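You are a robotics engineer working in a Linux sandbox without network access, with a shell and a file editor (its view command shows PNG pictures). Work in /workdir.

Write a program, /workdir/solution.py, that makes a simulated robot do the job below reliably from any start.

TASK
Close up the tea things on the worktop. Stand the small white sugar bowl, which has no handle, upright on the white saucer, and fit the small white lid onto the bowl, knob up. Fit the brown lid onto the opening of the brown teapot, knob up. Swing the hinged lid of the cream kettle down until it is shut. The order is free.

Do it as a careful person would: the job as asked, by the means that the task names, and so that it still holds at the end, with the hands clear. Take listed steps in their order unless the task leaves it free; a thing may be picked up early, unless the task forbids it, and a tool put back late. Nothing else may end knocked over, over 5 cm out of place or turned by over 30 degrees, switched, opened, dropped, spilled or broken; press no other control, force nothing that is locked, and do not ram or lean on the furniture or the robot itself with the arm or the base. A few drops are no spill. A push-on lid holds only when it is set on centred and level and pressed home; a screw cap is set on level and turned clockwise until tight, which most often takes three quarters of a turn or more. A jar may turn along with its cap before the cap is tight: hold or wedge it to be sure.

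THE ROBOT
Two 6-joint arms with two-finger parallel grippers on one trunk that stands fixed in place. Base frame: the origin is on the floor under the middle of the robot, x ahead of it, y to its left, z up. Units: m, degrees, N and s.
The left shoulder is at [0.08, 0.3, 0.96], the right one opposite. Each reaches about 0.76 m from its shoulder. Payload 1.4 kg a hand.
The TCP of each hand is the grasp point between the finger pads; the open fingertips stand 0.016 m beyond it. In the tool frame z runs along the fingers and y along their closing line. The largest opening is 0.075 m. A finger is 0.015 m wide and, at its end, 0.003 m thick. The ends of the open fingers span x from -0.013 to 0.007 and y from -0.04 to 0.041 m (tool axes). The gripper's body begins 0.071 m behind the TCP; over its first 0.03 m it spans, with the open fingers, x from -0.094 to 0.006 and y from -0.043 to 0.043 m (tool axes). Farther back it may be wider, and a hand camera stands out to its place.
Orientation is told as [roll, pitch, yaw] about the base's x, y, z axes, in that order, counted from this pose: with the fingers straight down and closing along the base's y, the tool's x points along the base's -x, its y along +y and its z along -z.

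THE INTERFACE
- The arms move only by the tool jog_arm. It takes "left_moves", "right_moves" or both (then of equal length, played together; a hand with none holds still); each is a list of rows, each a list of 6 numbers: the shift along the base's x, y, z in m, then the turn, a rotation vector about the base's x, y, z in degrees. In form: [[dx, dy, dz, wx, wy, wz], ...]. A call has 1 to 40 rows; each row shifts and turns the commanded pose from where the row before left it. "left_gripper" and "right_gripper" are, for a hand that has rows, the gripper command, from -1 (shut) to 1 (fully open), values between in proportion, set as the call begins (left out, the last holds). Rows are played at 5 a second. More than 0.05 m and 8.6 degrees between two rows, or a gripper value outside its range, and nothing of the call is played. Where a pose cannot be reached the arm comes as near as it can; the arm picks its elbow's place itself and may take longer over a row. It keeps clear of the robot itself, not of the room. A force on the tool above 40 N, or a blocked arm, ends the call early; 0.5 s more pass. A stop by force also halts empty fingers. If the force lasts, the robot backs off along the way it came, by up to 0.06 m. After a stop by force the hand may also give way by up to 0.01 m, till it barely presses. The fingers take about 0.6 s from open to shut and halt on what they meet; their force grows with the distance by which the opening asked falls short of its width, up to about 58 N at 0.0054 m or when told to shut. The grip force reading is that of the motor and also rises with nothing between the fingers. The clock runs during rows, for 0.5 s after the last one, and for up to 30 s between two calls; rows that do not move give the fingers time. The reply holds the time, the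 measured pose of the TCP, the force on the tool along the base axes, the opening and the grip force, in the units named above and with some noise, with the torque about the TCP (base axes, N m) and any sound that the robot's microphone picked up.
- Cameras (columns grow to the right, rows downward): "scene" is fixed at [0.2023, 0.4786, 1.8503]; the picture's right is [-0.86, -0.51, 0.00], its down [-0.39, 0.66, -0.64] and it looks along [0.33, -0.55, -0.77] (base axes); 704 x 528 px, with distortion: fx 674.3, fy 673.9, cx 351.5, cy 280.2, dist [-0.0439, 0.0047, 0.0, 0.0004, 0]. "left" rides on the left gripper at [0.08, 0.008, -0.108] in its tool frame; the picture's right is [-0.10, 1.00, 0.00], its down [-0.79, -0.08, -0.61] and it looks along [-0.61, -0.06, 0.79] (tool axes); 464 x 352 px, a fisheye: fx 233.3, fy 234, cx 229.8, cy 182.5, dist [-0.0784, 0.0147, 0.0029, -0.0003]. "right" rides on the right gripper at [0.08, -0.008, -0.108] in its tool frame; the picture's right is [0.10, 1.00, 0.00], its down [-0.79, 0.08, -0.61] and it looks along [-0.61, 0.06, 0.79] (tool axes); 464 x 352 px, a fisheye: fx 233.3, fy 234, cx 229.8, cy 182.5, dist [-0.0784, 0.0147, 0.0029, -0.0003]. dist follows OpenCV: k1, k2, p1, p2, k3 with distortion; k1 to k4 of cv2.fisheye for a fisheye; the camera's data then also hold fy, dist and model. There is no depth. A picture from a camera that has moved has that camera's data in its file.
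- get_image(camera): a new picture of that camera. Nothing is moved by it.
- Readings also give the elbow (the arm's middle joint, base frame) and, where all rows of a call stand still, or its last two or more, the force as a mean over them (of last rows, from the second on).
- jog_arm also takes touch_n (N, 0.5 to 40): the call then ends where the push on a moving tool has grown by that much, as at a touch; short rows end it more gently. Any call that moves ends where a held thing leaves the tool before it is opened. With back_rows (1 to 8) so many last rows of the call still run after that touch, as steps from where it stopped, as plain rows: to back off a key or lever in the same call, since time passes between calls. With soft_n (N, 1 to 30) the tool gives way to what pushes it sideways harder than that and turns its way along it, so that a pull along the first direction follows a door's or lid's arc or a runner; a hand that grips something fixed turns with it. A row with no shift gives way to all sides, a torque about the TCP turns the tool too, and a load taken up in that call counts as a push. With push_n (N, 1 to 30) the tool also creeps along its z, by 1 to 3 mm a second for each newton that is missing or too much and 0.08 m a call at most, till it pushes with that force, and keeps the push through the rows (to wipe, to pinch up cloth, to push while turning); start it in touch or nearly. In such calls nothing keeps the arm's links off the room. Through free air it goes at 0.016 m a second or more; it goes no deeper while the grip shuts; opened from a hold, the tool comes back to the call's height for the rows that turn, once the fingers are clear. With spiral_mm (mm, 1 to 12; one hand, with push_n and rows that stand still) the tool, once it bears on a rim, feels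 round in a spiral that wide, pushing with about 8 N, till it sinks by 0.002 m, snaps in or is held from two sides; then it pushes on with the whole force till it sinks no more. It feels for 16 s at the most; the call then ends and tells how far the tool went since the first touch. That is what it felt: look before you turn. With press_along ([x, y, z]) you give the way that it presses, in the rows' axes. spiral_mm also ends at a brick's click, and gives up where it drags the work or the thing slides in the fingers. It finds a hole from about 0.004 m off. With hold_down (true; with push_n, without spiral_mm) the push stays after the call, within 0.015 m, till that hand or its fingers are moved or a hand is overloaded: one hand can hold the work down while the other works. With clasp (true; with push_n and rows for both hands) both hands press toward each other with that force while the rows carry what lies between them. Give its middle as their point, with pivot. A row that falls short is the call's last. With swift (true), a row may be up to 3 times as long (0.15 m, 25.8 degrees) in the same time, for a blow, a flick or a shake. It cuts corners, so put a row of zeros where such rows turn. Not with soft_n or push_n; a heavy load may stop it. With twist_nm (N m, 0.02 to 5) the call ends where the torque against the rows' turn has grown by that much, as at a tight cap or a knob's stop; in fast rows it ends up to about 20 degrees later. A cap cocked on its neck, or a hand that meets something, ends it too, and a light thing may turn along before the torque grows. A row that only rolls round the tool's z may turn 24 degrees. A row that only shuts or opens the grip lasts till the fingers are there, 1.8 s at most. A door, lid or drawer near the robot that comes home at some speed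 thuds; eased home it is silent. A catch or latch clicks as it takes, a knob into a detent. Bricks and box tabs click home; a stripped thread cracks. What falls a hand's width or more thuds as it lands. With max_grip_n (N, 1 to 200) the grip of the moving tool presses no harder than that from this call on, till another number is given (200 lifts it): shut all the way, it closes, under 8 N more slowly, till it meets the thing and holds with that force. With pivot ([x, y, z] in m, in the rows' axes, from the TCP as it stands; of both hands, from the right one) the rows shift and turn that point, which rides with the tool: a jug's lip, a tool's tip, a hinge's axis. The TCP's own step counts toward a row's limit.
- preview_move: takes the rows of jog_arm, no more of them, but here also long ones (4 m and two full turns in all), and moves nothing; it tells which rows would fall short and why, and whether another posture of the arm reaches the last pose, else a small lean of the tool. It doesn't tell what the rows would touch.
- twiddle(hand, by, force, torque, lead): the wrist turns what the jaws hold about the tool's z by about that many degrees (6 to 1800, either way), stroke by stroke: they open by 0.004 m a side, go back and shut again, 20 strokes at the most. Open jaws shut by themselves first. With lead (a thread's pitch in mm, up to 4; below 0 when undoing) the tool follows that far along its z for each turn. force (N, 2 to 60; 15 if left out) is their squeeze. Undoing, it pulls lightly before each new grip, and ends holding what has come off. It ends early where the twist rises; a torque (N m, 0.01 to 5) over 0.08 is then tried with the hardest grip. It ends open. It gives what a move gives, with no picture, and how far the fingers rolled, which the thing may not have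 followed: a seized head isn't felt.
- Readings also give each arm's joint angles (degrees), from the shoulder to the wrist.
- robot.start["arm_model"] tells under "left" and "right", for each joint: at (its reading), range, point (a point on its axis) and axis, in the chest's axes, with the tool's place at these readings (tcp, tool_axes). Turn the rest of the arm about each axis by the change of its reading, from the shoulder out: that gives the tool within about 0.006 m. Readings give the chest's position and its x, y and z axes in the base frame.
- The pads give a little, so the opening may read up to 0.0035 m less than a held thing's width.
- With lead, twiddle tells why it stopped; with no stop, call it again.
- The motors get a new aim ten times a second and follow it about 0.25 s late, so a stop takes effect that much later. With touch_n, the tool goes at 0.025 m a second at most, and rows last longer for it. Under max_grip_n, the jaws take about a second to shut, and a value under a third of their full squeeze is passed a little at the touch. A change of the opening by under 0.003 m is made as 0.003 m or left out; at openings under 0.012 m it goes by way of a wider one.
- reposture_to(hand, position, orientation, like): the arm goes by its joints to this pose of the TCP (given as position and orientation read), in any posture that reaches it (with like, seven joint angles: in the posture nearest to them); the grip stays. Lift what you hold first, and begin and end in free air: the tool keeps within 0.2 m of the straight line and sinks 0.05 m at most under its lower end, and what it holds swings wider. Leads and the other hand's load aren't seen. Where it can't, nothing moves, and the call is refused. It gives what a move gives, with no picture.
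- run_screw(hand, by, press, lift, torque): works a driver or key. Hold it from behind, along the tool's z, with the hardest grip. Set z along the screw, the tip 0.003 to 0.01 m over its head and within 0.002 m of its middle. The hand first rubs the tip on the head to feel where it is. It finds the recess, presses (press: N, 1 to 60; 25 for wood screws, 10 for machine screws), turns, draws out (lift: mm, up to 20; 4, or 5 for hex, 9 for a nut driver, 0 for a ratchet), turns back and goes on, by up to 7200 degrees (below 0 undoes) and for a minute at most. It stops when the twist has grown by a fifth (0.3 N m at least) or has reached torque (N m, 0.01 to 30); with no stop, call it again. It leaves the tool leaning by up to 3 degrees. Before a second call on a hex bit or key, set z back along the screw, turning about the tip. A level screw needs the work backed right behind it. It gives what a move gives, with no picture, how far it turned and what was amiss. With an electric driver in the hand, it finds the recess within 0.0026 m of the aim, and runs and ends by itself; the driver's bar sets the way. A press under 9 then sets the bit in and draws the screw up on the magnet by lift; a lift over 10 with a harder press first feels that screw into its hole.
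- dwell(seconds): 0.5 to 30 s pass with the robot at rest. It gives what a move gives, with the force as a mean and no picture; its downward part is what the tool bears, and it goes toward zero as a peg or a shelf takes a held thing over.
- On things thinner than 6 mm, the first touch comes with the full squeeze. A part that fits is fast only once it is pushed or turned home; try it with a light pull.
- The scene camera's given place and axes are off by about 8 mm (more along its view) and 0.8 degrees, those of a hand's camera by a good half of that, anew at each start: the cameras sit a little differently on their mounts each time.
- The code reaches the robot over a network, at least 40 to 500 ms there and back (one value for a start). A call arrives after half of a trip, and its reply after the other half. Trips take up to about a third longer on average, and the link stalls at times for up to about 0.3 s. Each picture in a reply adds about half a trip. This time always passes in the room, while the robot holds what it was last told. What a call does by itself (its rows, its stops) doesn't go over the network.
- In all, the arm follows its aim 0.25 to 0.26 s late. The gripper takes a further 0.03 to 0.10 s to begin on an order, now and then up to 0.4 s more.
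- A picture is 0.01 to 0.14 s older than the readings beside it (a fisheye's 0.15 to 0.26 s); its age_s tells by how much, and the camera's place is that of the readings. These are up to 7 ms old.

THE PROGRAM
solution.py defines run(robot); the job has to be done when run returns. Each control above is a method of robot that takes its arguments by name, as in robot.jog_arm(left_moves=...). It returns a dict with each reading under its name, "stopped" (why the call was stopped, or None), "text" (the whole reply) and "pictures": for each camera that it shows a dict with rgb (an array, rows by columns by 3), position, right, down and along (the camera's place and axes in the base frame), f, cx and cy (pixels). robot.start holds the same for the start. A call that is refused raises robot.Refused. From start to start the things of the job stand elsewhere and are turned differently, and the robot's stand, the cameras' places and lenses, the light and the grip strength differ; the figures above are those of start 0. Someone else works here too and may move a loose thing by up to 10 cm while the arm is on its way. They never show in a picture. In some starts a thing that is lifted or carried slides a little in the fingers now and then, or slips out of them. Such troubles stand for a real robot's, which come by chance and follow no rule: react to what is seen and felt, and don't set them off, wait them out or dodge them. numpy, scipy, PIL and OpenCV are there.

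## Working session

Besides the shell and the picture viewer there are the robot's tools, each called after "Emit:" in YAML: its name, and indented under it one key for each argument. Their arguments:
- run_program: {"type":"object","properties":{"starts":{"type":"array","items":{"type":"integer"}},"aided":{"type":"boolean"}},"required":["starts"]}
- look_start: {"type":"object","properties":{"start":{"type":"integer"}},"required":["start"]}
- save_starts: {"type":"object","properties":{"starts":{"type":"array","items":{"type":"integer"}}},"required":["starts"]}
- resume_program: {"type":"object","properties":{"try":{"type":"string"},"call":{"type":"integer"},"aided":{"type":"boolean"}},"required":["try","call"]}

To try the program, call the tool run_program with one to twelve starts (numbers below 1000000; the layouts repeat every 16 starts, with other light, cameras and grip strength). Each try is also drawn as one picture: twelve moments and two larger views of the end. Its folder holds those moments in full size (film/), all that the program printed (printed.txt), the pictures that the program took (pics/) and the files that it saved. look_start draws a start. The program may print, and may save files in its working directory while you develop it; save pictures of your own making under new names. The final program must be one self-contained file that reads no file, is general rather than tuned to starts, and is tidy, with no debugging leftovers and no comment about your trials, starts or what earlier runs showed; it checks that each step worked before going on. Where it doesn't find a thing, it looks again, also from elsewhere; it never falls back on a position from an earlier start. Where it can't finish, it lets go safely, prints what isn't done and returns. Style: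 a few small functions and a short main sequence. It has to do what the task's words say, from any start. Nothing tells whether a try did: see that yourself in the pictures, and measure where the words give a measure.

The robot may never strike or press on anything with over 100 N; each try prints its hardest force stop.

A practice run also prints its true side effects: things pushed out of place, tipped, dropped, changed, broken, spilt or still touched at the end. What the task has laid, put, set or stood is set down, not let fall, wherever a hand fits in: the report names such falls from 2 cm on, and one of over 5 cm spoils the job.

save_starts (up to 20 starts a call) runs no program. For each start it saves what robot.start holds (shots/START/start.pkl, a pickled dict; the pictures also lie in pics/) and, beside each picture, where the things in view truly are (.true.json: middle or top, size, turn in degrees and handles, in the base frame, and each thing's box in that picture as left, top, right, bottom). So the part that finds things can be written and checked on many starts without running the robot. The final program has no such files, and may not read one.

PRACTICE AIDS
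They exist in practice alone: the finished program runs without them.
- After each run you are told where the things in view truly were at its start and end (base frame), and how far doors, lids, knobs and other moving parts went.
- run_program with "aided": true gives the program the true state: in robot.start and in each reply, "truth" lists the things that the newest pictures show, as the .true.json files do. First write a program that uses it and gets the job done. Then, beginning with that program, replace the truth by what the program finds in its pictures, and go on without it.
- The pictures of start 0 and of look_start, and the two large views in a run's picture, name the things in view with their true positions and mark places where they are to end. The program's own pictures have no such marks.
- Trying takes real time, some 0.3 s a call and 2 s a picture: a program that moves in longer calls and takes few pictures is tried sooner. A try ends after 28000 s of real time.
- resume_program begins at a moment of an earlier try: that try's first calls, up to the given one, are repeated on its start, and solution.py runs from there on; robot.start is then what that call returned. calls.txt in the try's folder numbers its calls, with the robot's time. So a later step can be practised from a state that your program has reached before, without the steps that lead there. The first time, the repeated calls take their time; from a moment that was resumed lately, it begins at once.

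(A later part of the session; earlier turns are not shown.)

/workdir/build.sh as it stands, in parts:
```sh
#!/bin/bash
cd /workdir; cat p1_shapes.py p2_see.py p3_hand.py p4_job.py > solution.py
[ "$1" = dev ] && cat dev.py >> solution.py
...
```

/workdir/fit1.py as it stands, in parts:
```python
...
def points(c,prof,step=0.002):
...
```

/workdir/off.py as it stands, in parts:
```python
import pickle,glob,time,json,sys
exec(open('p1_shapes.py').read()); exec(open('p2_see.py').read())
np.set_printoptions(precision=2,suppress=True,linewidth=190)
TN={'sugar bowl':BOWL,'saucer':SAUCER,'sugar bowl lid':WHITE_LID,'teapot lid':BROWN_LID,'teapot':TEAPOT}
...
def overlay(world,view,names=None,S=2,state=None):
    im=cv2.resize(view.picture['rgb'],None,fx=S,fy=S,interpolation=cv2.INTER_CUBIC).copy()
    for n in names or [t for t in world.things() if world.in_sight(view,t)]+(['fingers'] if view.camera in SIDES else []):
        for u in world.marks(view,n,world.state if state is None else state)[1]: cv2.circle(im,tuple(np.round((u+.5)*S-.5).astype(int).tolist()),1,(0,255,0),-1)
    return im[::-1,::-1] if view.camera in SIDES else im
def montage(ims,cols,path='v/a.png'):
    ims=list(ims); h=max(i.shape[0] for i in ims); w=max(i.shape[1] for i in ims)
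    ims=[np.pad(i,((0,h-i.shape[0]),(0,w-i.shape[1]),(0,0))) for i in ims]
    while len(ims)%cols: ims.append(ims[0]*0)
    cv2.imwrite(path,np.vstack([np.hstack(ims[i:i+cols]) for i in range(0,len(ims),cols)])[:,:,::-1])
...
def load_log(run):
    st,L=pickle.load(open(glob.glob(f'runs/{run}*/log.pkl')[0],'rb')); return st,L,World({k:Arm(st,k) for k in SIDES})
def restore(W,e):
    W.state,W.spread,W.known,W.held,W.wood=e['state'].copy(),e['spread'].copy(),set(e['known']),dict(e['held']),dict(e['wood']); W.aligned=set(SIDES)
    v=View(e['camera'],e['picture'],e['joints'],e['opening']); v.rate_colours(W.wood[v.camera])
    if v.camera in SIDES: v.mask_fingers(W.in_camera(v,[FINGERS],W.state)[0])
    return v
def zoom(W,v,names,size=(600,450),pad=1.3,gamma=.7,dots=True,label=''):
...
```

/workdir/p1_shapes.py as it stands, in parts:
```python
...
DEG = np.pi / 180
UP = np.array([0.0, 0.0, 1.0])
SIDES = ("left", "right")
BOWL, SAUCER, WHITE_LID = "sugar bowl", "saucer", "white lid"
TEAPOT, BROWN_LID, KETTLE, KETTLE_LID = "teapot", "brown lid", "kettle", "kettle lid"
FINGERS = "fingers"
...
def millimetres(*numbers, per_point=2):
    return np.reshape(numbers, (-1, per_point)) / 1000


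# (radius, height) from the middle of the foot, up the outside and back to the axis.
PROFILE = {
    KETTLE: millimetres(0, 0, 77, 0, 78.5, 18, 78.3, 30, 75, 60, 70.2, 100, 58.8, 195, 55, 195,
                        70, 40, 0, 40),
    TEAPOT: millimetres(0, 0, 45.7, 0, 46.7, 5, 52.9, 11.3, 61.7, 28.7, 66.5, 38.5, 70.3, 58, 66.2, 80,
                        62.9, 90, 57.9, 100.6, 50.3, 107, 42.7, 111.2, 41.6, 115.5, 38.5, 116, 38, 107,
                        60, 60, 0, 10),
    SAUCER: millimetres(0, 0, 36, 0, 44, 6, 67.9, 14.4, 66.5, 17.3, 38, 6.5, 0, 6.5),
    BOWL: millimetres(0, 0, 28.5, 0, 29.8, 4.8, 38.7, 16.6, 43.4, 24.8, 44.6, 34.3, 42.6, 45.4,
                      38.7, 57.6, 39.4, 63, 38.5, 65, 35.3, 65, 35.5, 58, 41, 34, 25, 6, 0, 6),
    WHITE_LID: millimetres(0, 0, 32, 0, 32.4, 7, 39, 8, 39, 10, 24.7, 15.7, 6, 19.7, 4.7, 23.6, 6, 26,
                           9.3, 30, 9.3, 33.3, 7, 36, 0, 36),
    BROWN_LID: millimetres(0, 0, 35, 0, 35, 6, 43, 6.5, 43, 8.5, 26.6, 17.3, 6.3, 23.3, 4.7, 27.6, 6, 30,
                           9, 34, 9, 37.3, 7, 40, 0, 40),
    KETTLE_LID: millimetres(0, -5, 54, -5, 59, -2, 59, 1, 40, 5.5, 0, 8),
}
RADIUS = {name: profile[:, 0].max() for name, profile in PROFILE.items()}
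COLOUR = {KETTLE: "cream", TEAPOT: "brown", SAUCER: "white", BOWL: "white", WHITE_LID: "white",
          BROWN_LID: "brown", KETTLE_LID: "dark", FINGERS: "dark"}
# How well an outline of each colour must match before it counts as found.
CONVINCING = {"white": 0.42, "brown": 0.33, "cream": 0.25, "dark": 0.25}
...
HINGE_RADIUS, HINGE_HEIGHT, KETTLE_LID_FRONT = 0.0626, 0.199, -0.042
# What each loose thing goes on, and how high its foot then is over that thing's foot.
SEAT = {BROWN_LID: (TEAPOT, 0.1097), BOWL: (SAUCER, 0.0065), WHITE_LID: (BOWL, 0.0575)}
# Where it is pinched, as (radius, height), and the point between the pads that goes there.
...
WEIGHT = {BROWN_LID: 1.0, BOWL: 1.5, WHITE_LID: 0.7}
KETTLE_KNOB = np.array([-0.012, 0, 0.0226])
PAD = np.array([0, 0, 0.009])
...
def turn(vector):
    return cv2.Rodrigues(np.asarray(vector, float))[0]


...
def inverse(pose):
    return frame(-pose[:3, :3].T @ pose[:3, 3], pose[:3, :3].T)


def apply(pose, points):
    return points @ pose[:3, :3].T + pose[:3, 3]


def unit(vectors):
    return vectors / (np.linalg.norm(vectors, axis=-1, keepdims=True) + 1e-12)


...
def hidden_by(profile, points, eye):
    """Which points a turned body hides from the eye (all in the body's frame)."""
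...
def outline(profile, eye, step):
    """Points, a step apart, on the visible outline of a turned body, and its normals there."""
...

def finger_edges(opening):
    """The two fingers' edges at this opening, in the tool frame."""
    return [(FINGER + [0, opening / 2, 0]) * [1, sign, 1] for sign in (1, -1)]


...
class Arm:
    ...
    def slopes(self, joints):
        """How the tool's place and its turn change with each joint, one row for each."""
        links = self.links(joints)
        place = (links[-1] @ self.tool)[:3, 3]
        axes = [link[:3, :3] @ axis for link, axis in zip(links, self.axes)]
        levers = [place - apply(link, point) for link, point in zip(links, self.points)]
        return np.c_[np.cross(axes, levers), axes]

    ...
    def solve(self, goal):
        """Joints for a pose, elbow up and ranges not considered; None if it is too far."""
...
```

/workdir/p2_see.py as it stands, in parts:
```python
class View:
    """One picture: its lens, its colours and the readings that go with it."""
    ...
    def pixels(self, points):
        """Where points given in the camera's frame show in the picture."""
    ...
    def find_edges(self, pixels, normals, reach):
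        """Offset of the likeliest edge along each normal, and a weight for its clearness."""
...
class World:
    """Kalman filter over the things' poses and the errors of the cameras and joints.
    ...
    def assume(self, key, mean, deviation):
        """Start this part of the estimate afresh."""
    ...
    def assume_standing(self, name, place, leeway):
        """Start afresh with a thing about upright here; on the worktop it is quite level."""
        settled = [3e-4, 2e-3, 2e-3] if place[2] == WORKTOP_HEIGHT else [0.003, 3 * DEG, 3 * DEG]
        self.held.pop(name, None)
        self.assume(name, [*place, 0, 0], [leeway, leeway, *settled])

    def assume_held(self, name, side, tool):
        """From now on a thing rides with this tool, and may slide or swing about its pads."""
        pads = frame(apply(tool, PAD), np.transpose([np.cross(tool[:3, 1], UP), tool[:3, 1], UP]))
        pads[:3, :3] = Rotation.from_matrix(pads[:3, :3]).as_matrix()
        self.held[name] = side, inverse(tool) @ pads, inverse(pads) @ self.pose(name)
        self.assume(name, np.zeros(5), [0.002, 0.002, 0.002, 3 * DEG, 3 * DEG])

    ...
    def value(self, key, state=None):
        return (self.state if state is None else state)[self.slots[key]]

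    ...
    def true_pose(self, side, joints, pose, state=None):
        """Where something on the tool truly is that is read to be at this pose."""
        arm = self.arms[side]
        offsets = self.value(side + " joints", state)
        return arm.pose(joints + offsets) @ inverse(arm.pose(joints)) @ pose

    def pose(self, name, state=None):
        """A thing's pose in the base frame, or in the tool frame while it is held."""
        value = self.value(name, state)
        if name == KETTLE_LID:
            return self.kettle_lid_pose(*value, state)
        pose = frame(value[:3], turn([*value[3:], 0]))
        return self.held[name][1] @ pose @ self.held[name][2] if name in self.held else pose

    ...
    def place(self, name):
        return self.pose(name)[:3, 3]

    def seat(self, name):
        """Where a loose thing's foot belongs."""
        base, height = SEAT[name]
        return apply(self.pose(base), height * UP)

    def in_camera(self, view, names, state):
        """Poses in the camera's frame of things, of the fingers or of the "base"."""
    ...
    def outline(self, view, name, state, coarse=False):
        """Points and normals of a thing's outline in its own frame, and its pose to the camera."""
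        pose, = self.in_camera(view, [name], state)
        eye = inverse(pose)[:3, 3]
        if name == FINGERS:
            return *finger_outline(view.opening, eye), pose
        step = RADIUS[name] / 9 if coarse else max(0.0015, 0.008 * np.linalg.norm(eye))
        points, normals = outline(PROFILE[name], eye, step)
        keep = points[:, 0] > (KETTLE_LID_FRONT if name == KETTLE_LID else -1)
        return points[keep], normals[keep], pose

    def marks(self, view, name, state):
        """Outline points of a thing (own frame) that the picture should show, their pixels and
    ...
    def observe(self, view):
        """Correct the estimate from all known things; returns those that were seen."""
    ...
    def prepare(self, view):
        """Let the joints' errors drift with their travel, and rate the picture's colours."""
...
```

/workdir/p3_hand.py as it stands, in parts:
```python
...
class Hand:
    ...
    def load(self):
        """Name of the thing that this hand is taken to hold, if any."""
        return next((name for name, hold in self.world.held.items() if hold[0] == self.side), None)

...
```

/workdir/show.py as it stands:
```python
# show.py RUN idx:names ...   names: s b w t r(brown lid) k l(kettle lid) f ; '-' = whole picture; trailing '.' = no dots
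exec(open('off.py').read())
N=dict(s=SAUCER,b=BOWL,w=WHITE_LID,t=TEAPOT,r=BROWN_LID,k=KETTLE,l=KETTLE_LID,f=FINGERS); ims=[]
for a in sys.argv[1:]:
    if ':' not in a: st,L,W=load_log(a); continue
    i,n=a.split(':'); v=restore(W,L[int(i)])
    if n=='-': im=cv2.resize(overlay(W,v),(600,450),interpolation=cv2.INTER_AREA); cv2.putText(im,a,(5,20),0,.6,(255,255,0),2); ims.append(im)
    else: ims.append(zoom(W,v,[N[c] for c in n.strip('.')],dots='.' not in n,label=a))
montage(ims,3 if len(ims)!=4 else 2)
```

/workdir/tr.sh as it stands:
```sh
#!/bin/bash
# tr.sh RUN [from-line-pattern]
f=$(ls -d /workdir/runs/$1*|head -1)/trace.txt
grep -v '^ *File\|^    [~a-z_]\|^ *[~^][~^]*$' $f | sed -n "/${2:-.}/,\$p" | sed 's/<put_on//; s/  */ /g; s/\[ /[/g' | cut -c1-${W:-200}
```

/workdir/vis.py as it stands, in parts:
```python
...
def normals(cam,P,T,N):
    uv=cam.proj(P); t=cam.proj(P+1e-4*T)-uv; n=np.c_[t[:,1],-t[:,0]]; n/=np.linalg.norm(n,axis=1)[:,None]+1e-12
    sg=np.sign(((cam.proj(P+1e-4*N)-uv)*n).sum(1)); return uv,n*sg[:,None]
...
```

View /workdir/v/a.png

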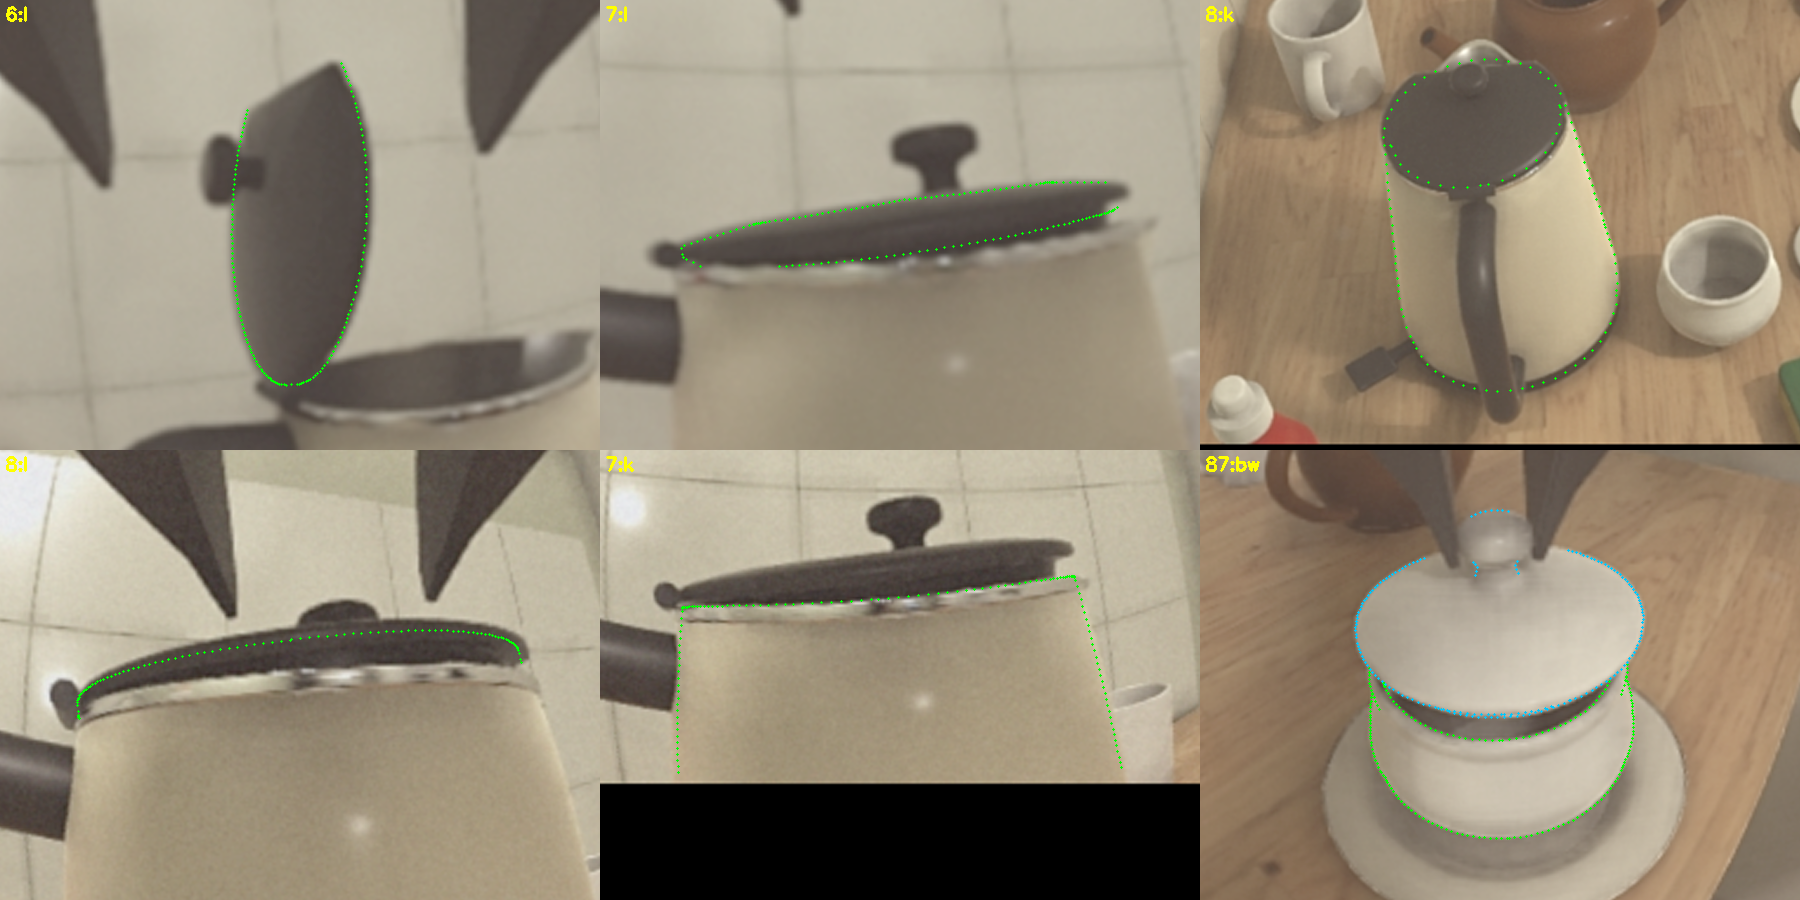

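```bash
cd /workdir; python - <<'EOF'
import re
s=open('p1_shapes.py').read()
s=s.replace('''    KETTLE_LID: millimetres(0, -5, 54, -5, 59, -2, 59, 1, 40, 5.5, 0, 8),
}''','''    KETTLE_LID: millimetres(0, -6, 53, -6, 53, -2, 59, -2, 59, 1.5, 40, 6, 0, 8.5),
}
KNOB_PROFILE = millimetres(0, 7, 5, 7, 5, 14, 7, 17, 11.3, 19, 11.5, 24, 9, 26.5, 0, 27)''')
s=s.replace('KETTLE_KNOB = np.array([-0.012, 0, 0.0226])','KNOB_FOOT, KNOB_HEIGHT = np.array([-0.012, 0, 0]), 0.0226')
open('p1_shapes.py','w').write(s)
s=open('p2_see.py').read()
s=s.replace('''        points, normals = outline(PROFILE[name], eye, step)
        keep = points[:, 0] > (KETTLE_LID_FRONT if name == KETTLE_LID else -1)
        return points[keep], normals[keep], pose
''','''        if name == KETTLE_LID:
            return *kettle_lid_outline(eye, step), pose
        return *outline(PROFILE[name], eye, step), pose
''')
open('p2_see.py','w').write(s)
s=open('p1_shapes.py').read()
s=s.replace('''def finger_edges(opening):''','''def kettle_lid_outline(eye, step):
    """The outline of a dome whose front is cut off, and of the knob on it."""
    dome, dome_normals = outline(PROFILE[KETTLE_LID], eye, step)
    knob, knob_normals = outline(KNOB_PROFILE, eye - KNOB_FOOT, step / 2)
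    keep = np.r_[(dome[:, 0] > KETTLE_LID_FRONT) & ~hidden_by(KNOB_PROFILE, dome - KNOB_FOOT, eye - KNOB_FOOT),
                 ~hidden_by(PROFILE[KETTLE_LID], knob + KNOB_FOOT, eye)]
    return np.r_[dome, knob + KNOB_FOOT][keep], np.r_[dome_normals, knob_normals][keep]


def finger_edges(opening):''')
open('p1_shapes.py','w').write(s)
s=open('p4_job.py').read()
s=s.replace('KETTLE_KNOB','KNOB_FOOT + KNOB_HEIGHT * UP'); open('p4_job.py','w').write(s)
EOF
cat > fit3.py <<'EOF'
# bundle-adjust the profiles on logged looks, things pinned to the truth
exec(open('off.py').read())
import os
from multiprocessing import Pool
HALF={BOWL:.0323,SAUCER:.0088,WHITE_LID:.018,BROWN_LID:.020,TEAPOT:.0593}
P0={KETTLE:millimetres(0,0,77,0,78.5,18,78.3,30,75,60,70.2,100,64.5,148,59.3,191,60.5,192,60.3,195.5,56,195.5,70,40,0,40),
 TEAPOT:PROFILE[TEAPOT],SAUCER:millimetres(0,0,36,0,44,5,67.9,14.4,66.5,17.3,38,4.8,0,4.8),BOWL:PROFILE[BOWL],
 WHITE_LID:millimetres(0,0,32,0,32.4,6.5,37.8,6.5,39,8,38.3,10,24.7,15.7,15,18.2,6,19.7,4.7,23.6,6,26,9.3,30,9.3,33.3,7,36,0,36),
 BROWN_LID:millimetres(0,0,35.3,0,35.5,6.5,41.7,6.5,43,8,42.3,10,35,13.6,26.6,17.3,16,21,6.3,23.3,4.7,27.6,6,30,9,34,9,37.3,7,40,0,40),
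 KETTLE_LID:PROFILE[KETTLE_LID],'knob':KNOB_PROFILE}
P={k:v.copy() for k,v in P0.items()}
IDX={};NG=0
for k in P: IDX[k]=NG; NG+=P[k].size
def setP(P):
    global KNOB_PROFILE
    for k in PROFILE: PROFILE[k]=P[k]
    KNOB_PROFILE=P['knob']
def gslope(key,pts,nrm):
    pr=P[key]; r=np.hypot(pts[:,0],pts[:,1]); q=np.c_[r,pts[:,2]]; n=np.c_[(nrm[:,:2]*pts[:,:2]).sum(1)/r,nrm[:,2]]
    a,d=pr[:-1],np.diff(pr,axis=0); t=np.clip(((q[:,None]-a)*d).sum(2)/(d*d).sum(1),0,1); dist=np.linalg.norm(a+t[...,None]*d-q[:,None],axis=2)
    i=dist.argmin(1); k=np.arange(len(q)); t=t[k,i]; G=np.zeros((len(q),NG))
    for c in (0,1): G[k,IDX[key]+2*i+c]+=(1-t)*n[:,c]; G[k,IDX[key]+2*i+2+c]+=t*n[:,c]
    return G,dist[k,i]
def prep(run):
    st,L,W=load_log(run); out=[]
    for i,e in enumerate(L):
        if not e['truth'] or not e['seen'] or (e['camera']=='scene' and i%2) or 'tip_' in e['who'] and 0: continue
        if i and L[i-1]['camera']==e['camera']!='scene' and np.abs(L[i-1]['joints']-e['joints']).max()<1.2*DEG and L[i-1]['held'].keys()==e['held'].keys(): continue
        v=restore(W,e); mean=W.state.copy(); sd=np.full(len(mean),1e-5); names=[]
        for n in list(W.held):
            if W.held[n][0]!=v.camera: W.known.discard(n); W.held.pop(n); continue
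            Pz=W.true_pose(v.camera,v.joints,v.pose)@inverse(W.arms[v.camera].mount)@W.pose(n); W.held.pop(n); W.state[W.slots[n]]=[*Pz[:3,3],-Pz[1,2],Pz[0,2]]
        mean=W.state.copy(); gaps={}
        for t in e['truth']:
            n=TN.get(t['name'])
            if n and n in e['seen']:
                up=W.pose(n)[:3,2] if t['tilt'] else UP; p=np.array(t['centre'])-HALF[n]*up
                if n==TEAPOT: p+=.003*turn(t['yaw']*DEG*UP)[:,0]
                if abs(t['foot_top_z'][0]-.91)<1e-4 and not t['tilt']: p[2]=.91
                if t['tilt']>8: continue
                mean[W.slots[n]]=[*p,*(W.value(n)[3:] if t['tilt'] else (0,0))]; s=.001 if n==TEAPOT else .0004
                sd[W.slots[n]]=[s,s,1e-4 if p[2]==.91 else .0004]+[2*DEG if t['tilt'] else .15*DEG]*2; names.append(n); gaps[n]=p-W.place(n)
            if t['name']=='kettle lid' and {KETTLE,KETTLE_LID}<=W.known:
                p=np.r_[t['pivot'][:2],.91]-[0,HINGE_RADIUS,0]; mean[W.slots[KETTLE]]=[*p,0,0]; sd[W.slots[KETTLE]]=[.001,.001,1e-4,1e-3,1e-3]; gaps[KETTLE]=p-W.place(KETTLE)
                mean[W.slots[KETTLE_LID]]=[np.pi/2,t['now']*DEG]; sd[W.slots[KETTLE_LID]]=[1*DEG,.2*DEG]; names+=[KETTLE]*(KETTLE in e['seen'])
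                if abs(W.value(KETTLE_LID)[1]-t['now']*DEG)<4*DEG and abs(W.value(KETTLE_LID)[0]-np.pi/2)<5*DEG: names.append(KETTLE_LID)
        if not gaps: continue
        med=np.median(list(gaps.values()),0); names=[n for n in names if np.linalg.norm(gaps.get(n,med)-med)<.006]
        sd[W.slots[v.camera]]=[.01]*3+[.5*DEG]*3
        out.append(dict(run=run,i=i,state=W.state.copy(),mean=mean,sd=sd,names=names,known=set(W.known)))
    return out
def one(args):
    run,items,Pn,reach=args
    global P; P=Pn; setP(P); st,L,W=load_log(run); H=np.zeros((NG,NG)); b=np.zeros(NG); stats={}
    for it in items:
        v=restore(W,L[it['i']]); W.held={}; W.known=it['known']; x=it['state']; n=len(x)
        for rep in range(2):
            A=np.zeros((n+NG,n+NG)); A[np.arange(n),np.arange(n)]=it['sd']**-2.; r=np.r_[(it['mean']-x)/it['sd']**2,np.zeros(NG)]
            for name in it['names']:
                pts,px,nr,_=W.marks(v,name,x)
                if len(pts)<12: continue
                op,on,pose=W.outline(v,name,x); n3=on[[np.abs(op-p).sum(1).argmin() for p in pts]]
                off,w=v.find_edges(px,nr,reach); J=W.slopes(lambda s:(v.pixels(apply(W.in_camera(v,[name],s)[0],pts))*nr).sum(1),v,name,x)
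                G,d=gslope(name,pts,n3)
                if name==KETTLE_LID: G2,d2=gslope('knob',pts-KNOB_FOOT,n3); G=np.where((d2<d)[:,None],G2,G)
                G*=(((v.pixels(apply(pose,pts+1e-5*n3))-px)*nr).sum(1)/1e-5)[:,None]
                if rep: stats.setdefault(name,[]).append(np.mean(np.sqrt(w)*np.exp(-(off/1.2)**2)))
                w=w*100/(20+len(pts))/(1+(off/(reach/3))**2); J=np.c_[J,G]; Jw=J.T@w; k=1/(w.sum()+.3**-2)
                A+=J.T@(w[:,None]*J)-k*np.outer(Jw,Jw); r+=J.T@(w*off)-k*Jw*(w@off)
            Ai=np.linalg.inv(A[:n,:n]); x=x+Ai@r[:n]
        it['state']=x; H+=A[n:,n:]-A[n:,:n]@Ai@A[:n,n:]; b+=r[n:]-A[n:,:n]@Ai@r[:n]
    return items,H,b,stats
if __name__=='__main__':
    runs=[os.path.basename(r) for p in sys.argv[1:] for r in sorted(glob.glob(f'runs/{p}*'))]
    with Pool(2) as pool:
        data=pool.map(prep,runs); print(sum(map(len,data)),'looks',flush=True)
        for reach in (4,3,3,2,2,2):
            res=pool.map(one,[(r,d,P,reach) for r,d in zip(runs,data)]); data=[r[0] for r in res]
            H=sum(r[1] for r in res)/10; b=sum(r[2] for r in res)/10
            for k in P:
                tan=unit(np.gradient(P0[k],axis=0))
                for i in range(len(P[k])):
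                    s=slice(IDX[k]+2*i,IDX[k]+2*i+2); Q=np.eye(2)/.001**2+np.outer(tan[i],tan[i])/.001**2
                    if P0[k][i,0]==0: Q[0,0]=1e14
                    if P0[k][i,1]==0: Q[1,1]=1e14
                    H[s,s]+=Q; b[s]+=Q@(P0[k][i]-P[k][i])
            g=np.linalg.solve(H,b)
            for k in P: P[k]=P[k]+g[IDX[k]:IDX[k]+P[k].size].reshape(-1,2)
            print(reach,{k[:8]:round(float(np.mean(sum((r[3].get(k,[]) for r in res),[]))),3) for k in PROFILE},round(np.abs(g).max()*1000,2),flush=True)
    pickle.dump(P,open('P.pkl','wb'))
    for k in P: print(k,', '.join(f'{round(x*1000,1)+0:g}' for x in P[k].ravel()))
EOF
export OMP_NUM_THREADS=1 OPENBLAS_NUM_THREADS=1; time python fit3.py 021 022
```

```text
646 looks
4 {'kettle': 0.76, 'teapot': 0.772, 'saucer': 0.668, 'sugar bo': 0.804, 'white li': 0.817, 'brown li': 0.671, 'kettle l': 0.798} 2.2
3 {'kettle': 0.785, 'teapot': 0.804, 'saucer': 0.884, 'sugar bo': 0.833, 'white li': 0.859, 'brown li': 0.738, 'kettle l': 0.833} 0.74
3 {'kettle': 0.788, 'teapot': 0.806, 'saucer': 0.907, 'sugar bo': 0.838, 'white li': 0.869, 'brown li': 0.759, 'kettle l': 0.84} 1.0
2 {'kettle': 0.794, 'teapot': 0.811, 'saucer': 0.911, 'sugar bo': 0.849, 'white li': 0.876, 'brown li': 0.771, 'kettle l': 0.846} 0.51
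2 {'kettle': 0.795, 'teapot': 0.812, 'saucer': 0.912, 'sugar bo': 0.85, 'white li': 0.879, 'brown li': 0.772, 'kettle l': 0.846} 0.19
2 {'kettle': 0.795, 'teapot': 0.812, 'saucer': 0.912, 'sugar bo': 0.851, 'white li': 0.881, 'brown li': 0.773, 'kettle l': 0.846} 0.17
kettle 0, 0, 77, 0, 78.2, 17.9, 77.7, 29.9, 74.9, 60, 70.1, 100, 65.1, 148.1, 59.3, 191, 59.7, 192.1, 59.4, 195.1, 55, 195.5, 70, 40, 0, 40
teapot 0, 0, 44.9, 0, 47, 4.6, 52, 11.7, 61.3, 28.9, 66.4, 39, 70.2, 58.3, 66.6, 79.7, 63.3, 90.3, 58.6, 101.1, 50.6, 107.3, 43.1, 111.6, 41.5, 115.7, 38.7, 116, 38.9, 107.4, 60, 60, 0, 10
saucer 0, 0, 36.2, 0, 43.6, 6, 67.2, 13.6, 67, 14.2, 38.1, 4.5, 0, 4.8
sugar bowl 0, 0, 27.9, 0, 30.3, 4.5, 38.5, 17, 43.2, 25.5, 44.7, 34.6, 42.7, 44.9, 38.6, 57.2, 39.2, 63.7, 38.5, 65.6, 35.6, 65.7, 36, 58.1, 41, 34, 25, 6, 0, 6
white lid 0, 0, 29.7, 0, 32.3, 6.7, 38.6, 8.2, 39, 8.9, 38.8, 10.1, 24.7, 15.6, 14.9, 17.7, 5.9, 19.4, 5.1, 23.6, 6.2, 25.9, 9.4, 30, 9.2, 33.9, 7.4, 35.7, 0, 36.1
brown lid 0, 0, 36.2, 0, 35.6, 6.6, 42.4, 7.5, 42.6, 8, 42.5, 8.9, 34.8, 13.1, 26.3, 17.4, 15.8, 20.2, 6, 22.8, 4.8, 27.6, 6.4, 29.7, 9.4, 33.6, 8.8, 37.1, 6.9, 39, 0, 39.4
kettle lid 0, -6, 52.9, -6.9, 52.9, -2.3, 59, -3.5, 58.1, 1.2, 39.9, 5.4, 0, 8.7
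knob 0, 7, 5.4, 6.9, 5.2, 14.1, 7.3, 16.5, 11.2, 19.2, 11.4, 23.7, 8.9, 25.8, 0, 26.8
real	3m25.842s
user	6m41.617s
sys	0m1.144s
```

```bash
cd /workdir; python - <<'EOF'
import re
s=open('p1_shapes.py').read()
a=s.index('PROFILE = {'); b=s.index('RADIUS = {')
s=s[:a]+'''PROFILE = {
    KETTLE: millimetres(0, 0, 77, 0, 78.2, 18, 77.7, 30, 74.9, 60, 70.1, 100, 65.1, 148, 59.3, 191,
                        59.7, 192, 59.4, 195.1, 55, 195.5, 70, 40, 0, 40),
    TEAPOT: millimetres(0, 0, 44.9, 0, 47, 4.6, 52, 11.7, 61.3, 28.9, 66.4, 39, 70.2, 58.3, 66.6, 79.7,
                        63.3, 90.3, 58.6, 101.1, 50.6, 107.3, 43.1, 111.6, 41.5, 115.7, 38.7, 116,
                        38.9, 107.4, 60, 60, 0, 10),
    SAUCER: millimetres(0, 0, 36.2, 0, 43.6, 6, 67.2, 13.6, 67, 14.2, 38.1, 4.8, 0, 4.8),
    BOWL: millimetres(0, 0, 27.9, 0, 30.3, 4.5, 38.5, 17, 43.2, 25.5, 44.7, 34.6, 42.7, 44.9,
                      38.6, 57.2, 39.2, 63.7, 38.5, 65.6, 35.6, 65.7, 36, 58.1, 41, 34, 25, 6, 0, 6),
    WHITE_LID: millimetres(0, 0, 31.5, 0, 32.3, 6.7, 38.6, 8.2, 39, 8.9, 38.8, 10.1, 24.7, 15.6,
                           14.9, 17.7, 5.9, 19.4, 5.1, 23.6, 6.2, 25.9, 9.4, 30, 9.2, 33.9, 7.4, 35.7,
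                           0, 36.1),
    BROWN_LID: millimetres(0, 0, 36.2, 0, 35.6, 6.6, 42.4, 7.5, 42.6, 8, 42.5, 8.9, 34.8, 13.1,
                           26.3, 17.4, 15.8, 20.2, 6, 22.8, 4.8, 27.6, 6.4, 29.7, 9.4, 33.6, 8.8, 37.1,
                           6.9, 39, 0, 39.4),
    KETTLE_LID: millimetres(0, -6, 52.9, -6.9, 52.9, -3.5, 59, -3.5, 58.1, 1.2, 39.9, 5.4, 0, 8.7),
}
KNOB_PROFILE = millimetres(0, 7, 5.4, 7, 5.2, 14.1, 7.3, 16.5, 11.2, 19.2, 11.4, 23.7, 8.9, 25.8, 0, 26.8)
'''+s[b:]
s=s.replace('SEAT = {BROWN_LID: (TEAPOT, 0.1097), BOWL: (SAUCER, 0.0065), WHITE_LID: (BOWL, 0.0575)}','SEAT = {BROWN_LID: (TEAPOT, 0.109), BOWL: (SAUCER, 0.0048), WHITE_LID: (BOWL, 0.0583)}')
open('p1_shapes.py','w').write(s)
EOF
cat > replay.py <<'EOF'
# replay.py RUNS... : redo the perception on logged looks; per-look errors against the truth
exec(open('off.py').read())
import os
from multiprocessing import Pool
HALF={BOWL:.0323,SAUCER:.0088,WHITE_LID:.018,BROWN_LID:.020,TEAPOT:.0593}
def tfoot(t,up=UP):
    n=TN[t['name']]; return np.array(t['centre'])-HALF[n]*up+(.003*turn(t['yaw']*DEG*UP)[:,0] if n==TEAPOT else 0)
def replay(run):
    st,L,W=load_log(run); O=World(W.arms); out=[]; tool={}; prev=None; recs=[]
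    for i,e in enumerate(L):
        v=View(e['camera'],e['picture'],e['joints'],e['opening'])
        if v.camera in SIDES: tool[v.camera]=(v.joints,v.pose@inverse(W.arms[v.camera].mount))
        O.state,O.held=e['state0'],e['held']
        for n in PROFILE:
            sl=W.slots[n]
            if n in e['held'] and n not in W.held: s=e['held'][n][0]; W.assume_held(n,s,W.true_pose(s,*tool[s]))
            elif n not in e['held'] and n in W.held:
                s=W.held[n][0]; W.assume_standing(n,O.place(n)+(W.place(SEAT[n][0])-O.place(SEAT[n][0])),.003)
            elif n==KETTLE_LID and n in e['known'] and (n not in W.known or np.abs(e['state0'][sl]-prev['state'][sl]).max()>1.5*DEG): W.assume(n,e['state0'][sl],[2*DEG,2*DEG])
            elif n!=KETTLE_LID and n not in e['held'] and n in e['known'] and (n not in W.known or np.abs(e['state0'][sl]-prev['state'][sl])[:3].max()>.008):
                p=O.place(n).copy()
                if abs(p[2]-.91)<.002: p[2]=.91
                W.assume_standing(n,p,.008)
        W.known=set(e['known']); W.prepare(v); seen=W.observe(v); prev=e
        T={TN[t['name']]:t for t in e['truth'] if t['name'] in TN}; rec=dict(run=run,i=i,who=e['who'],cam=v.camera,notes=dict(W.notes),seen=seen,err={},held=list(W.held))
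        for n,(b,h) in SEAT.items():
            if n in T and b in T and {n,b}<=W.known and (n not in W.held or W.held[n][0]==v.camera) and b not in W.held:
                Pz=W.true_pose(v.camera,*tool[v.camera])@W.pose(n) if n in W.held else W.pose(n)
                true=tfoot(T[n],Pz[:3,2] if T[n]['tilt'] else UP)-tfoot(T[b])-h*UP
                rec['err'][n]=(true*1000,(Pz[:3,3]-W.seat(n)-true)*1000,np.degrees(np.arccos(min(1,Pz[2,2]))),T[n]['tilt'],W.value(n).copy() if n in W.held else None)
        rec['klid']=(W.value(KETTLE_LID)/DEG,[t['now'] for t in e['truth'] if t['name']=='kettle lid'])
        recs.append(rec); e.update(state=W.state.copy(),spread=W.spread.copy(),held2=dict(W.held),seen=seen) if 0 else None
        rec.update(state=W.state.copy(),spread=W.spread.copy(),hold=dict(W.held))
    return recs
if __name__=='__main__':
    runs=[os.path.basename(r) for p in sys.argv[1:] for r in sorted(glob.glob(f'runs/{p}*'))]
    with Pool(2) as pool: R=pool.map(replay,runs)
    pickle.dump(dict(zip(runs,R)),open('replay.pkl','wb'))
    np.set_printoptions(precision=1)
    for n in SEAT:
        for label,f in (('held near',lambda r,t:n in r['held'] and np.linalg.norm(t)<40),('seated',lambda r,t:n not in r['held'] and np.linalg.norm(t)<8)):
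            E=[(*r['err'][n][1],r['err'][n][2]-r['err'][n][3],r['run'][:3]+r['run'][9:],r['i']) for recs in R for r in recs if n in r['err'] and f(r,r['err'][n][0])]
            if E: A=np.array([e[:4] for e in E]); w=np.abs(A).max(1).argmax(); print(n,label,len(E),'mean',A.mean(0),'sd',A.std(0),'worst',A[w],E[w][4:])
EOF
export OMP_NUM_THREADS=1 OPENBLAS_NUM_THREADS=1; time python replay.py 021 022
```

```text
brown lid held near 59 mean [ 0.9  0.2 -0.7  0.3] sd [0.6 0.7 0.4 0.5] worst [ 2.2  0.1 -0.8  0.8] ('0211', 22)
brown lid seated 532 mean [ 1.1 -0.3 -0.9  1.1] sd [0.8 1.1 0.5 0.8] worst [ 0.8  3.6 -0.7  2.1] ('0227', 66)
sugar bowl held near 51 mean [ 0.2  0.3  0.6 -0. ] sd [0.7 0.4 0.7 0.3] worst [-1.6  1.   2.4  0. ] ('0211', 44)
sugar bowl seated 292 mean [0.1 0.1 0.7 0.3] sd [0.4 0.3 0.3 0.1] worst [-0.4  1.2  2.1  0.2] ('0211', 50)
white lid held near 108 mean [ 0.5 -0.1 -0.7 -0.3] sd [0.5 0.5 0.5 0.6] worst [ 0.7  0.8 -0.3 -2.6] ('0211', 74)
white lid seated 35 mean [ 0.2 -0.7 -0.3  0.7] sd [0.5 0.5 0.3 0.1] worst [ 0.3 -1.4 -0.7  0.7] ('0222', 103)
real	1m26.386s
user	2m50.494s
sys	0m0.580s
```

```bash
cd /workdir; cat > t24.py <<'EOF'
exec(open('off.py').read())
np.set_printoptions(precision=1)
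R=pickle.load(open('replay.pkl','rb'))
for run,recs in R.items():
    for n in SEAT:
        H=[r for r in recs if n in r['held'] and n in r['err']]
        if H:
            V=np.array([r['err'][n][4] for r in H]); q=[r['notes'][n] for r in H]; k=np.abs(V[:,:3]).max(1).argmax()
            print(run[2:],n[:5],len(H),'max inhand',V[k,:3]*1000,np.abs(V[:,3:]).max(0)/DEG,'rating>=%.2f q>=%.2f'%(min(a[0] for a in q),min(a[1] for a in q)),'slid',[(r['i'],round(float(a[1]),2),round(float(a[2]),2)) for r,a in zip(H,q) if a[2] is not None and a[2]>a[1]])
for n,key in ((TEAPOT,'set_down'),(SAUCER,'set_down'),(BOWL,'set_down'),(BROWN_LID,'pick_up'),(BOWL,'pick_up'),(WHITE_LID,'pick_up'),(KETTLE_LID,'kettle'),(KETTLE,'kettle')):
    up=[k for k in SEAT if SEAT[k][0]==n]
    Q=[(round(float(r['notes'][n][1]),2),round(float(r['notes'][n][0]),2),run[2]+run[9:],r['i']) for run,recs in R.items() for r in recs if key in r['who'] and r['notes'].get(n) and (key!='set_down' or up[0] in r['held']) and (key!='pick_up' or any(n in x['held'] for x in recs[r['i']:r['i']+7]))]
    print(n,key,len(Q),'median',np.median([q[:2] for q in Q],0).round(2).tolist(),sorted(Q)[:6])
EOF
python t24.py
```

```text
1_start0 brown 9 max inhand [-0.1 -0.7 -0. ] [0.2 0.6] rating>=0.38 q>=0.53 slid [(19, 0.53, 0.73)]
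1_start0 sugar 7 max inhand [-1.5 -1.5 -1.2] [4.7 0.4] rating>=0.58 q>=0.79 slid []
1_start0 white 10 max inhand [ 0.9 -0.5  0.1] [0.3 1.3] rating>=0.60 q>=0.71 slid [(69, 0.71, 0.76)]
1_start1 brown 10 max inhand [ 2.4  0.4 -0.6] [0.2 1. ] rating>=0.41 q>=0.61 slid [(20, 0.61, 0.72)]
1_start1 sugar 8 max inhand [-3.8 -2.2 -0.9] [5.2 4. ] rating>=0.62 q>=0.78 slid []
1_start1 white 14 max inhand [-0.8  0.2 -0.7] [1.3 2.8] rating>=0.63 q>=0.79 slid []
1_start5 brown 8 max inhand [-0.7 -0.5  0.5] [0.2 0.9] rating>=0.47 q>=0.88 slid []
1_start5 sugar 8 max inhand [-2.3  1.3 -0.6] [5.4 4.5] rating>=0.57 q>=0.68 slid [(50, 0.71, 0.77), (61, 0.68, 0.71)]
1_start5 white 7 max inhand [-1.2  0.8  0.8] [0.2 0.8] rating>=0.67 q>=0.74 slid [(85, 0.74, 0.8)]
2_start2 brown 13 max inhand [-0.4 -0.1  0.2] [0.1 1. ] rating>=0.34 q>=0.80 slid []
2_start2 sugar 12 max inhand [-4.8 -1.8 -1.3] [6.5 1.3] rating>=0.56 q>=0.61 slid [(57, 0.61, 0.64), (58, 0.7, 0.78), (60, 0.73, 0.79), (76, 0.67, 0.78)]
2_start2 white 8 max inhand [ 1. -1. -0.] [0.4 0.9] rating>=0.66 q>=0.81 slid []
2_start3 brown 7 max inhand [-0.7 -0.3  0.2] [0.4 0.7] rating>=0.49 q>=0.82 slid []
2_start3 sugar 8 max inhand [-1.8 -1.7 -0.8] [3.5 1.1] rating>=0.67 q>=0.79 slid []
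2_start3 white 28 max inhand [ 0.9 -1.   0.4] [0.8 2.2] rating>=0.64 q>=0.79 slid []
2_start4 brown 14 max inhand [-0.9 -0.2  0.6] [0.3 0.9] rating>=0.35 q>=0.76 slid []
2_start6 brown 13 max inhand [0.1 0.6 0.3] [0.5 2.8] rating>=0.49 q>=0.81 slid []
2_start6 sugar 7 max inhand [-1.4 -2.3 -0.5] [3.4 0.8] rating>=0.68 q>=0.80 slid []
2_start6 white 54 max inhand [-0.4 -1.1  0.2] [0.6 1.6] rating>=0.77 q>=0.85 slid []
2_start7 brown 7 max inhand [-0.2  1.5  0. ] [1.  0.8] rating>=0.45 q>=0.62 slid [(20, 0.62, 0.88)]
2_start7 sugar 7 max inhand [-2.8 -1.8 -0.3] [4.1 0.2] rating>=0.67 q>=0.78 slid []
2_start7 white 10 max inhand [ 0.1 -0.4  0.7] [0.4 1. ] rating>=0.63 q>=0.67 slid [(66, 0.67, 0.71)]
2_start8 brown 12 max inhand [0.9 0.4 0. ] [0.3 1. ] rating>=0.39 q>=0.61 slid [(17, 0.61, 0.84)]
2_start8 sugar 20 max inhand [-3.5 -2.1 -0.2] [4.6 0.7] rating>=0.67 q>=0.71 slid [(52, 0.72, 0.75), (54, 0.71, 0.79)]
2_start8 white 9 max inhand [ 0.8 -1.   0.1] [0.3 0.6] rating>=0.63 q>=0.76 slid []
teapot set_down 83 median [0.72, 0.51] [(0.0, 0.25, '24', 26), (0.29, 0.27, '24', 49), (0.35, 0.44, '24', 48), (0.44, 0.42, '24', 47), (0.5, 0.6, '15', 36), (0.54, 0.49, '10', 27)]
saucer set_down 63 median [0.87, 0.66] [(0.0, 0.0, '15', 62), (0.65, 0.64, '22', 82), (0.69, 0.7, '11', 47), (0.71, 0.66, '10', 46), (0.73, 0.62, '11', 45), (0.74, 0.51, '27', 40)]
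sugar bowl set_down 118 median [0.87, 0.56] [(0.0, 0.23, '15', 80), (0.81, 0.55, '27', 60), (0.81, 0.57, '23', 71), (0.82, 0.54, '27', 61), (0.82, 0.57, '23', 70), (0.83, 0.54, '27', 59)]
brown lid pick_up 70 median [0.82, 0.58] [(0.53, 0.55, '10', 19), (0.61, 0.55, '11', 20), (0.61, 0.6, '28', 17), (0.61, 0.62, '10', 15), (0.62, 0.64, '27', 20), (0.67, 0.61, '10', 16)]
sugar bowl pick_up 70 median [0.83, 0.72] [(0.61, 0.56, '22', 57), (0.67, 0.57, '22', 76), (0.68, 0.62, '15', 61), (0.69, 0.53, '22', 72), (0.71, 0.57, '15', 50), (0.72, 0.68, '28', 52)]
white lid pick_up 70 median [0.88, 0.86] [(0.8, 0.86, '28', 81), (0.81, 0.83, '15', 75), (0.81, 0.85, '27', 56), (0.82, 0.82, '27', 51), (0.82, 0.86, '28', 82), (0.83, 0.82, '11', 60)]
kettle lid kettle 85 median [0.62, 0.6] [(0.0, 0.0, '15', 8), (0.0, 0.05, '15', 7), (0.0, 0.05, '15', 11), (0.0, 0.05, '15', 13), (0.0, 0.05, '15', 15), (0.0, 0.05, '15', 16)]
kettle kettle 85 median [0.59, 0.39] [(0.0, 0.21, '11', 8), (0.0, 0.25, '11', 9), (0.07, 0.28, '15', 7), (0.11, 0.31, '15', 8), (0.11, 0.35, '15', 13), (0.12, 0.33, '15', 14)]
```

```bash
cd /workdir; cat > show2.py <<'EOF'
# like show.py, but with the replayed states
exec(open('off.py').read())
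R=pickle.load(open('replay.pkl','rb'))
N=dict(s=SAUCER,b=BOWL,w=WHITE_LID,t=TEAPOT,r=BROWN_LID,k=KETTLE,l=KETTLE_LID,f=FINGERS); ims=[]
for a in sys.argv[1:]:
    if ':' not in a: st,L,W=load_log(a); recs=R[[k for k in R if k.startswith(a)][0]]; continue
    i,n=a.split(':'); r=recs[int(i)]; v=restore(W,{**L[int(i)],'state':r['state'],'spread':r['spread'],'held':r['hold']})
    if n=='-': im=cv2.resize(overlay(W,v),(480,360),interpolation=cv2.INTER_AREA); cv2.putText(im,a,(5,20),0,.6,(255,255,0),2); ims.append(im)
    else: ims.append(zoom(W,v,[N[c] for c in n.strip('.')],size=(480,360),dots='.' not in n,label=a))
montage(ims,3 if len(ims)!=4 else 2)
EOF
python show2.py 021_start5 6:- 7:- 9:- 021_start0 9:- 11:- 022_start4 26:-; W=150 ./tr.sh 021_start5 "tip_kettle" | sed -n '1,34p' | grep -v "^ look1[0-6]"
```

```text
#11 t30 l travel<tip_kettle_lid p [527 42 1162] o [4 -55 -33] w75.0 
 look3 l tea+78,83 bro+66,86 ket+58,73 kl+64,65 klid [90.2 82.5] [81.8] miss [13.4 -2.6 -16.3]
#13 t33 l travel<tip_kettle_lid p [602 40 1179] o [6 -68 -31] w75.0 
 look4 l tea+77,71 ket+44,66 kl+55,57 klid [90.4 82.3] [81.8] miss [-0.8 -2.2 0.7]
#15 t35 l grip<tip_kettle_lid p [603 39 1177] o [6 -68 -31] w0.0 
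#16 t37 l travel<tip_kettle_lid p [666 39 1180] o [10 -80 -32] w0.0 
#17 t46 l travel<tip_kettle_lid p [668 -56 1130] o [18 -84 -47] w0.0 
#18 t49 l travel<tip_kettle_lid p [609 -57 1131] o [7 -72 -40] w0.0 
#19 t51 l grip<latch_kettle_lid p [608 -57 1131] o [6 -72 -39] w49.6 
#20 t54 l travel<latch_kettle_lid p [640 -15 1124] o [171 -81 162] w49.6 
 look5 l tea+35,47 ket+32,68 kl+46,76 klid [90.3 2.1] [2.8] miss [-2.7 4.1 4.9]
#22 t59 l nudge<latch_kettle_lid p [676 -36 1121] o [171 -82 161] w49.6 
 look6 l ket+39,51 kl-30,36 klid [90.2 2.2] [2.8] miss [-4.1 3.4 4.5]
#24 t63 l nudge<latch_kettle_lid p [697 -48 1116] o [171 -82 161] w49.6 
 look7 l ket+35,42 kl-11,0 klid [90.2 2.1] [2.8] miss [-1.3 1.6 3.5]
#26 t67 l nudge<latch_kettle_lid p [711 -57 1113] o [173 -82 160] w49.6 
 look8 l ket+30,47 kl-13,0 klid [90.2 2.1] [2.8] miss [-0.8 2.2 3.8]
#28 t68 l nudge<latch_kettle_lid p [713 -60 1113] o [178 -82 155] w49.6 
 look9 l ket-27,37 kl-13,0 klid [90.2 2.1] [2.7] miss [-0.5 0. 3.7]
#30 t70 l nudge<latch_kettle_lid p [713 -59 1113] o [178 -82 155] w49.6 
#32 t72 l nudge<latch_kettle_lid p [713 -60 1113] o [177 -82 156] w49.6 
#34 t73 l nudge<latch_kettle_lid p [713 -60 1113] o [175 -82 158] w49.6 
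#36 t75 l nudge<latch_kettle_lid p [713 -59 1113] o [173 -82 159] w49.6 
#38 t76 l nudge<latch_kettle_lid p [714 -60 1113] o [173 -82 159] w49.6 
#40 t78 l nudge<latch_kettle_lid p [714 -60 1113] o [174 -82 159] w49.6 
#42 t79 l nudge<latch_kettle_lid p [714 -61 1113] o [174 -82 159] w49.6 
#44 t81 l nudge<latch_kettle_lid p [713 -61 1113] o [174 -82 159] w49.6 
```

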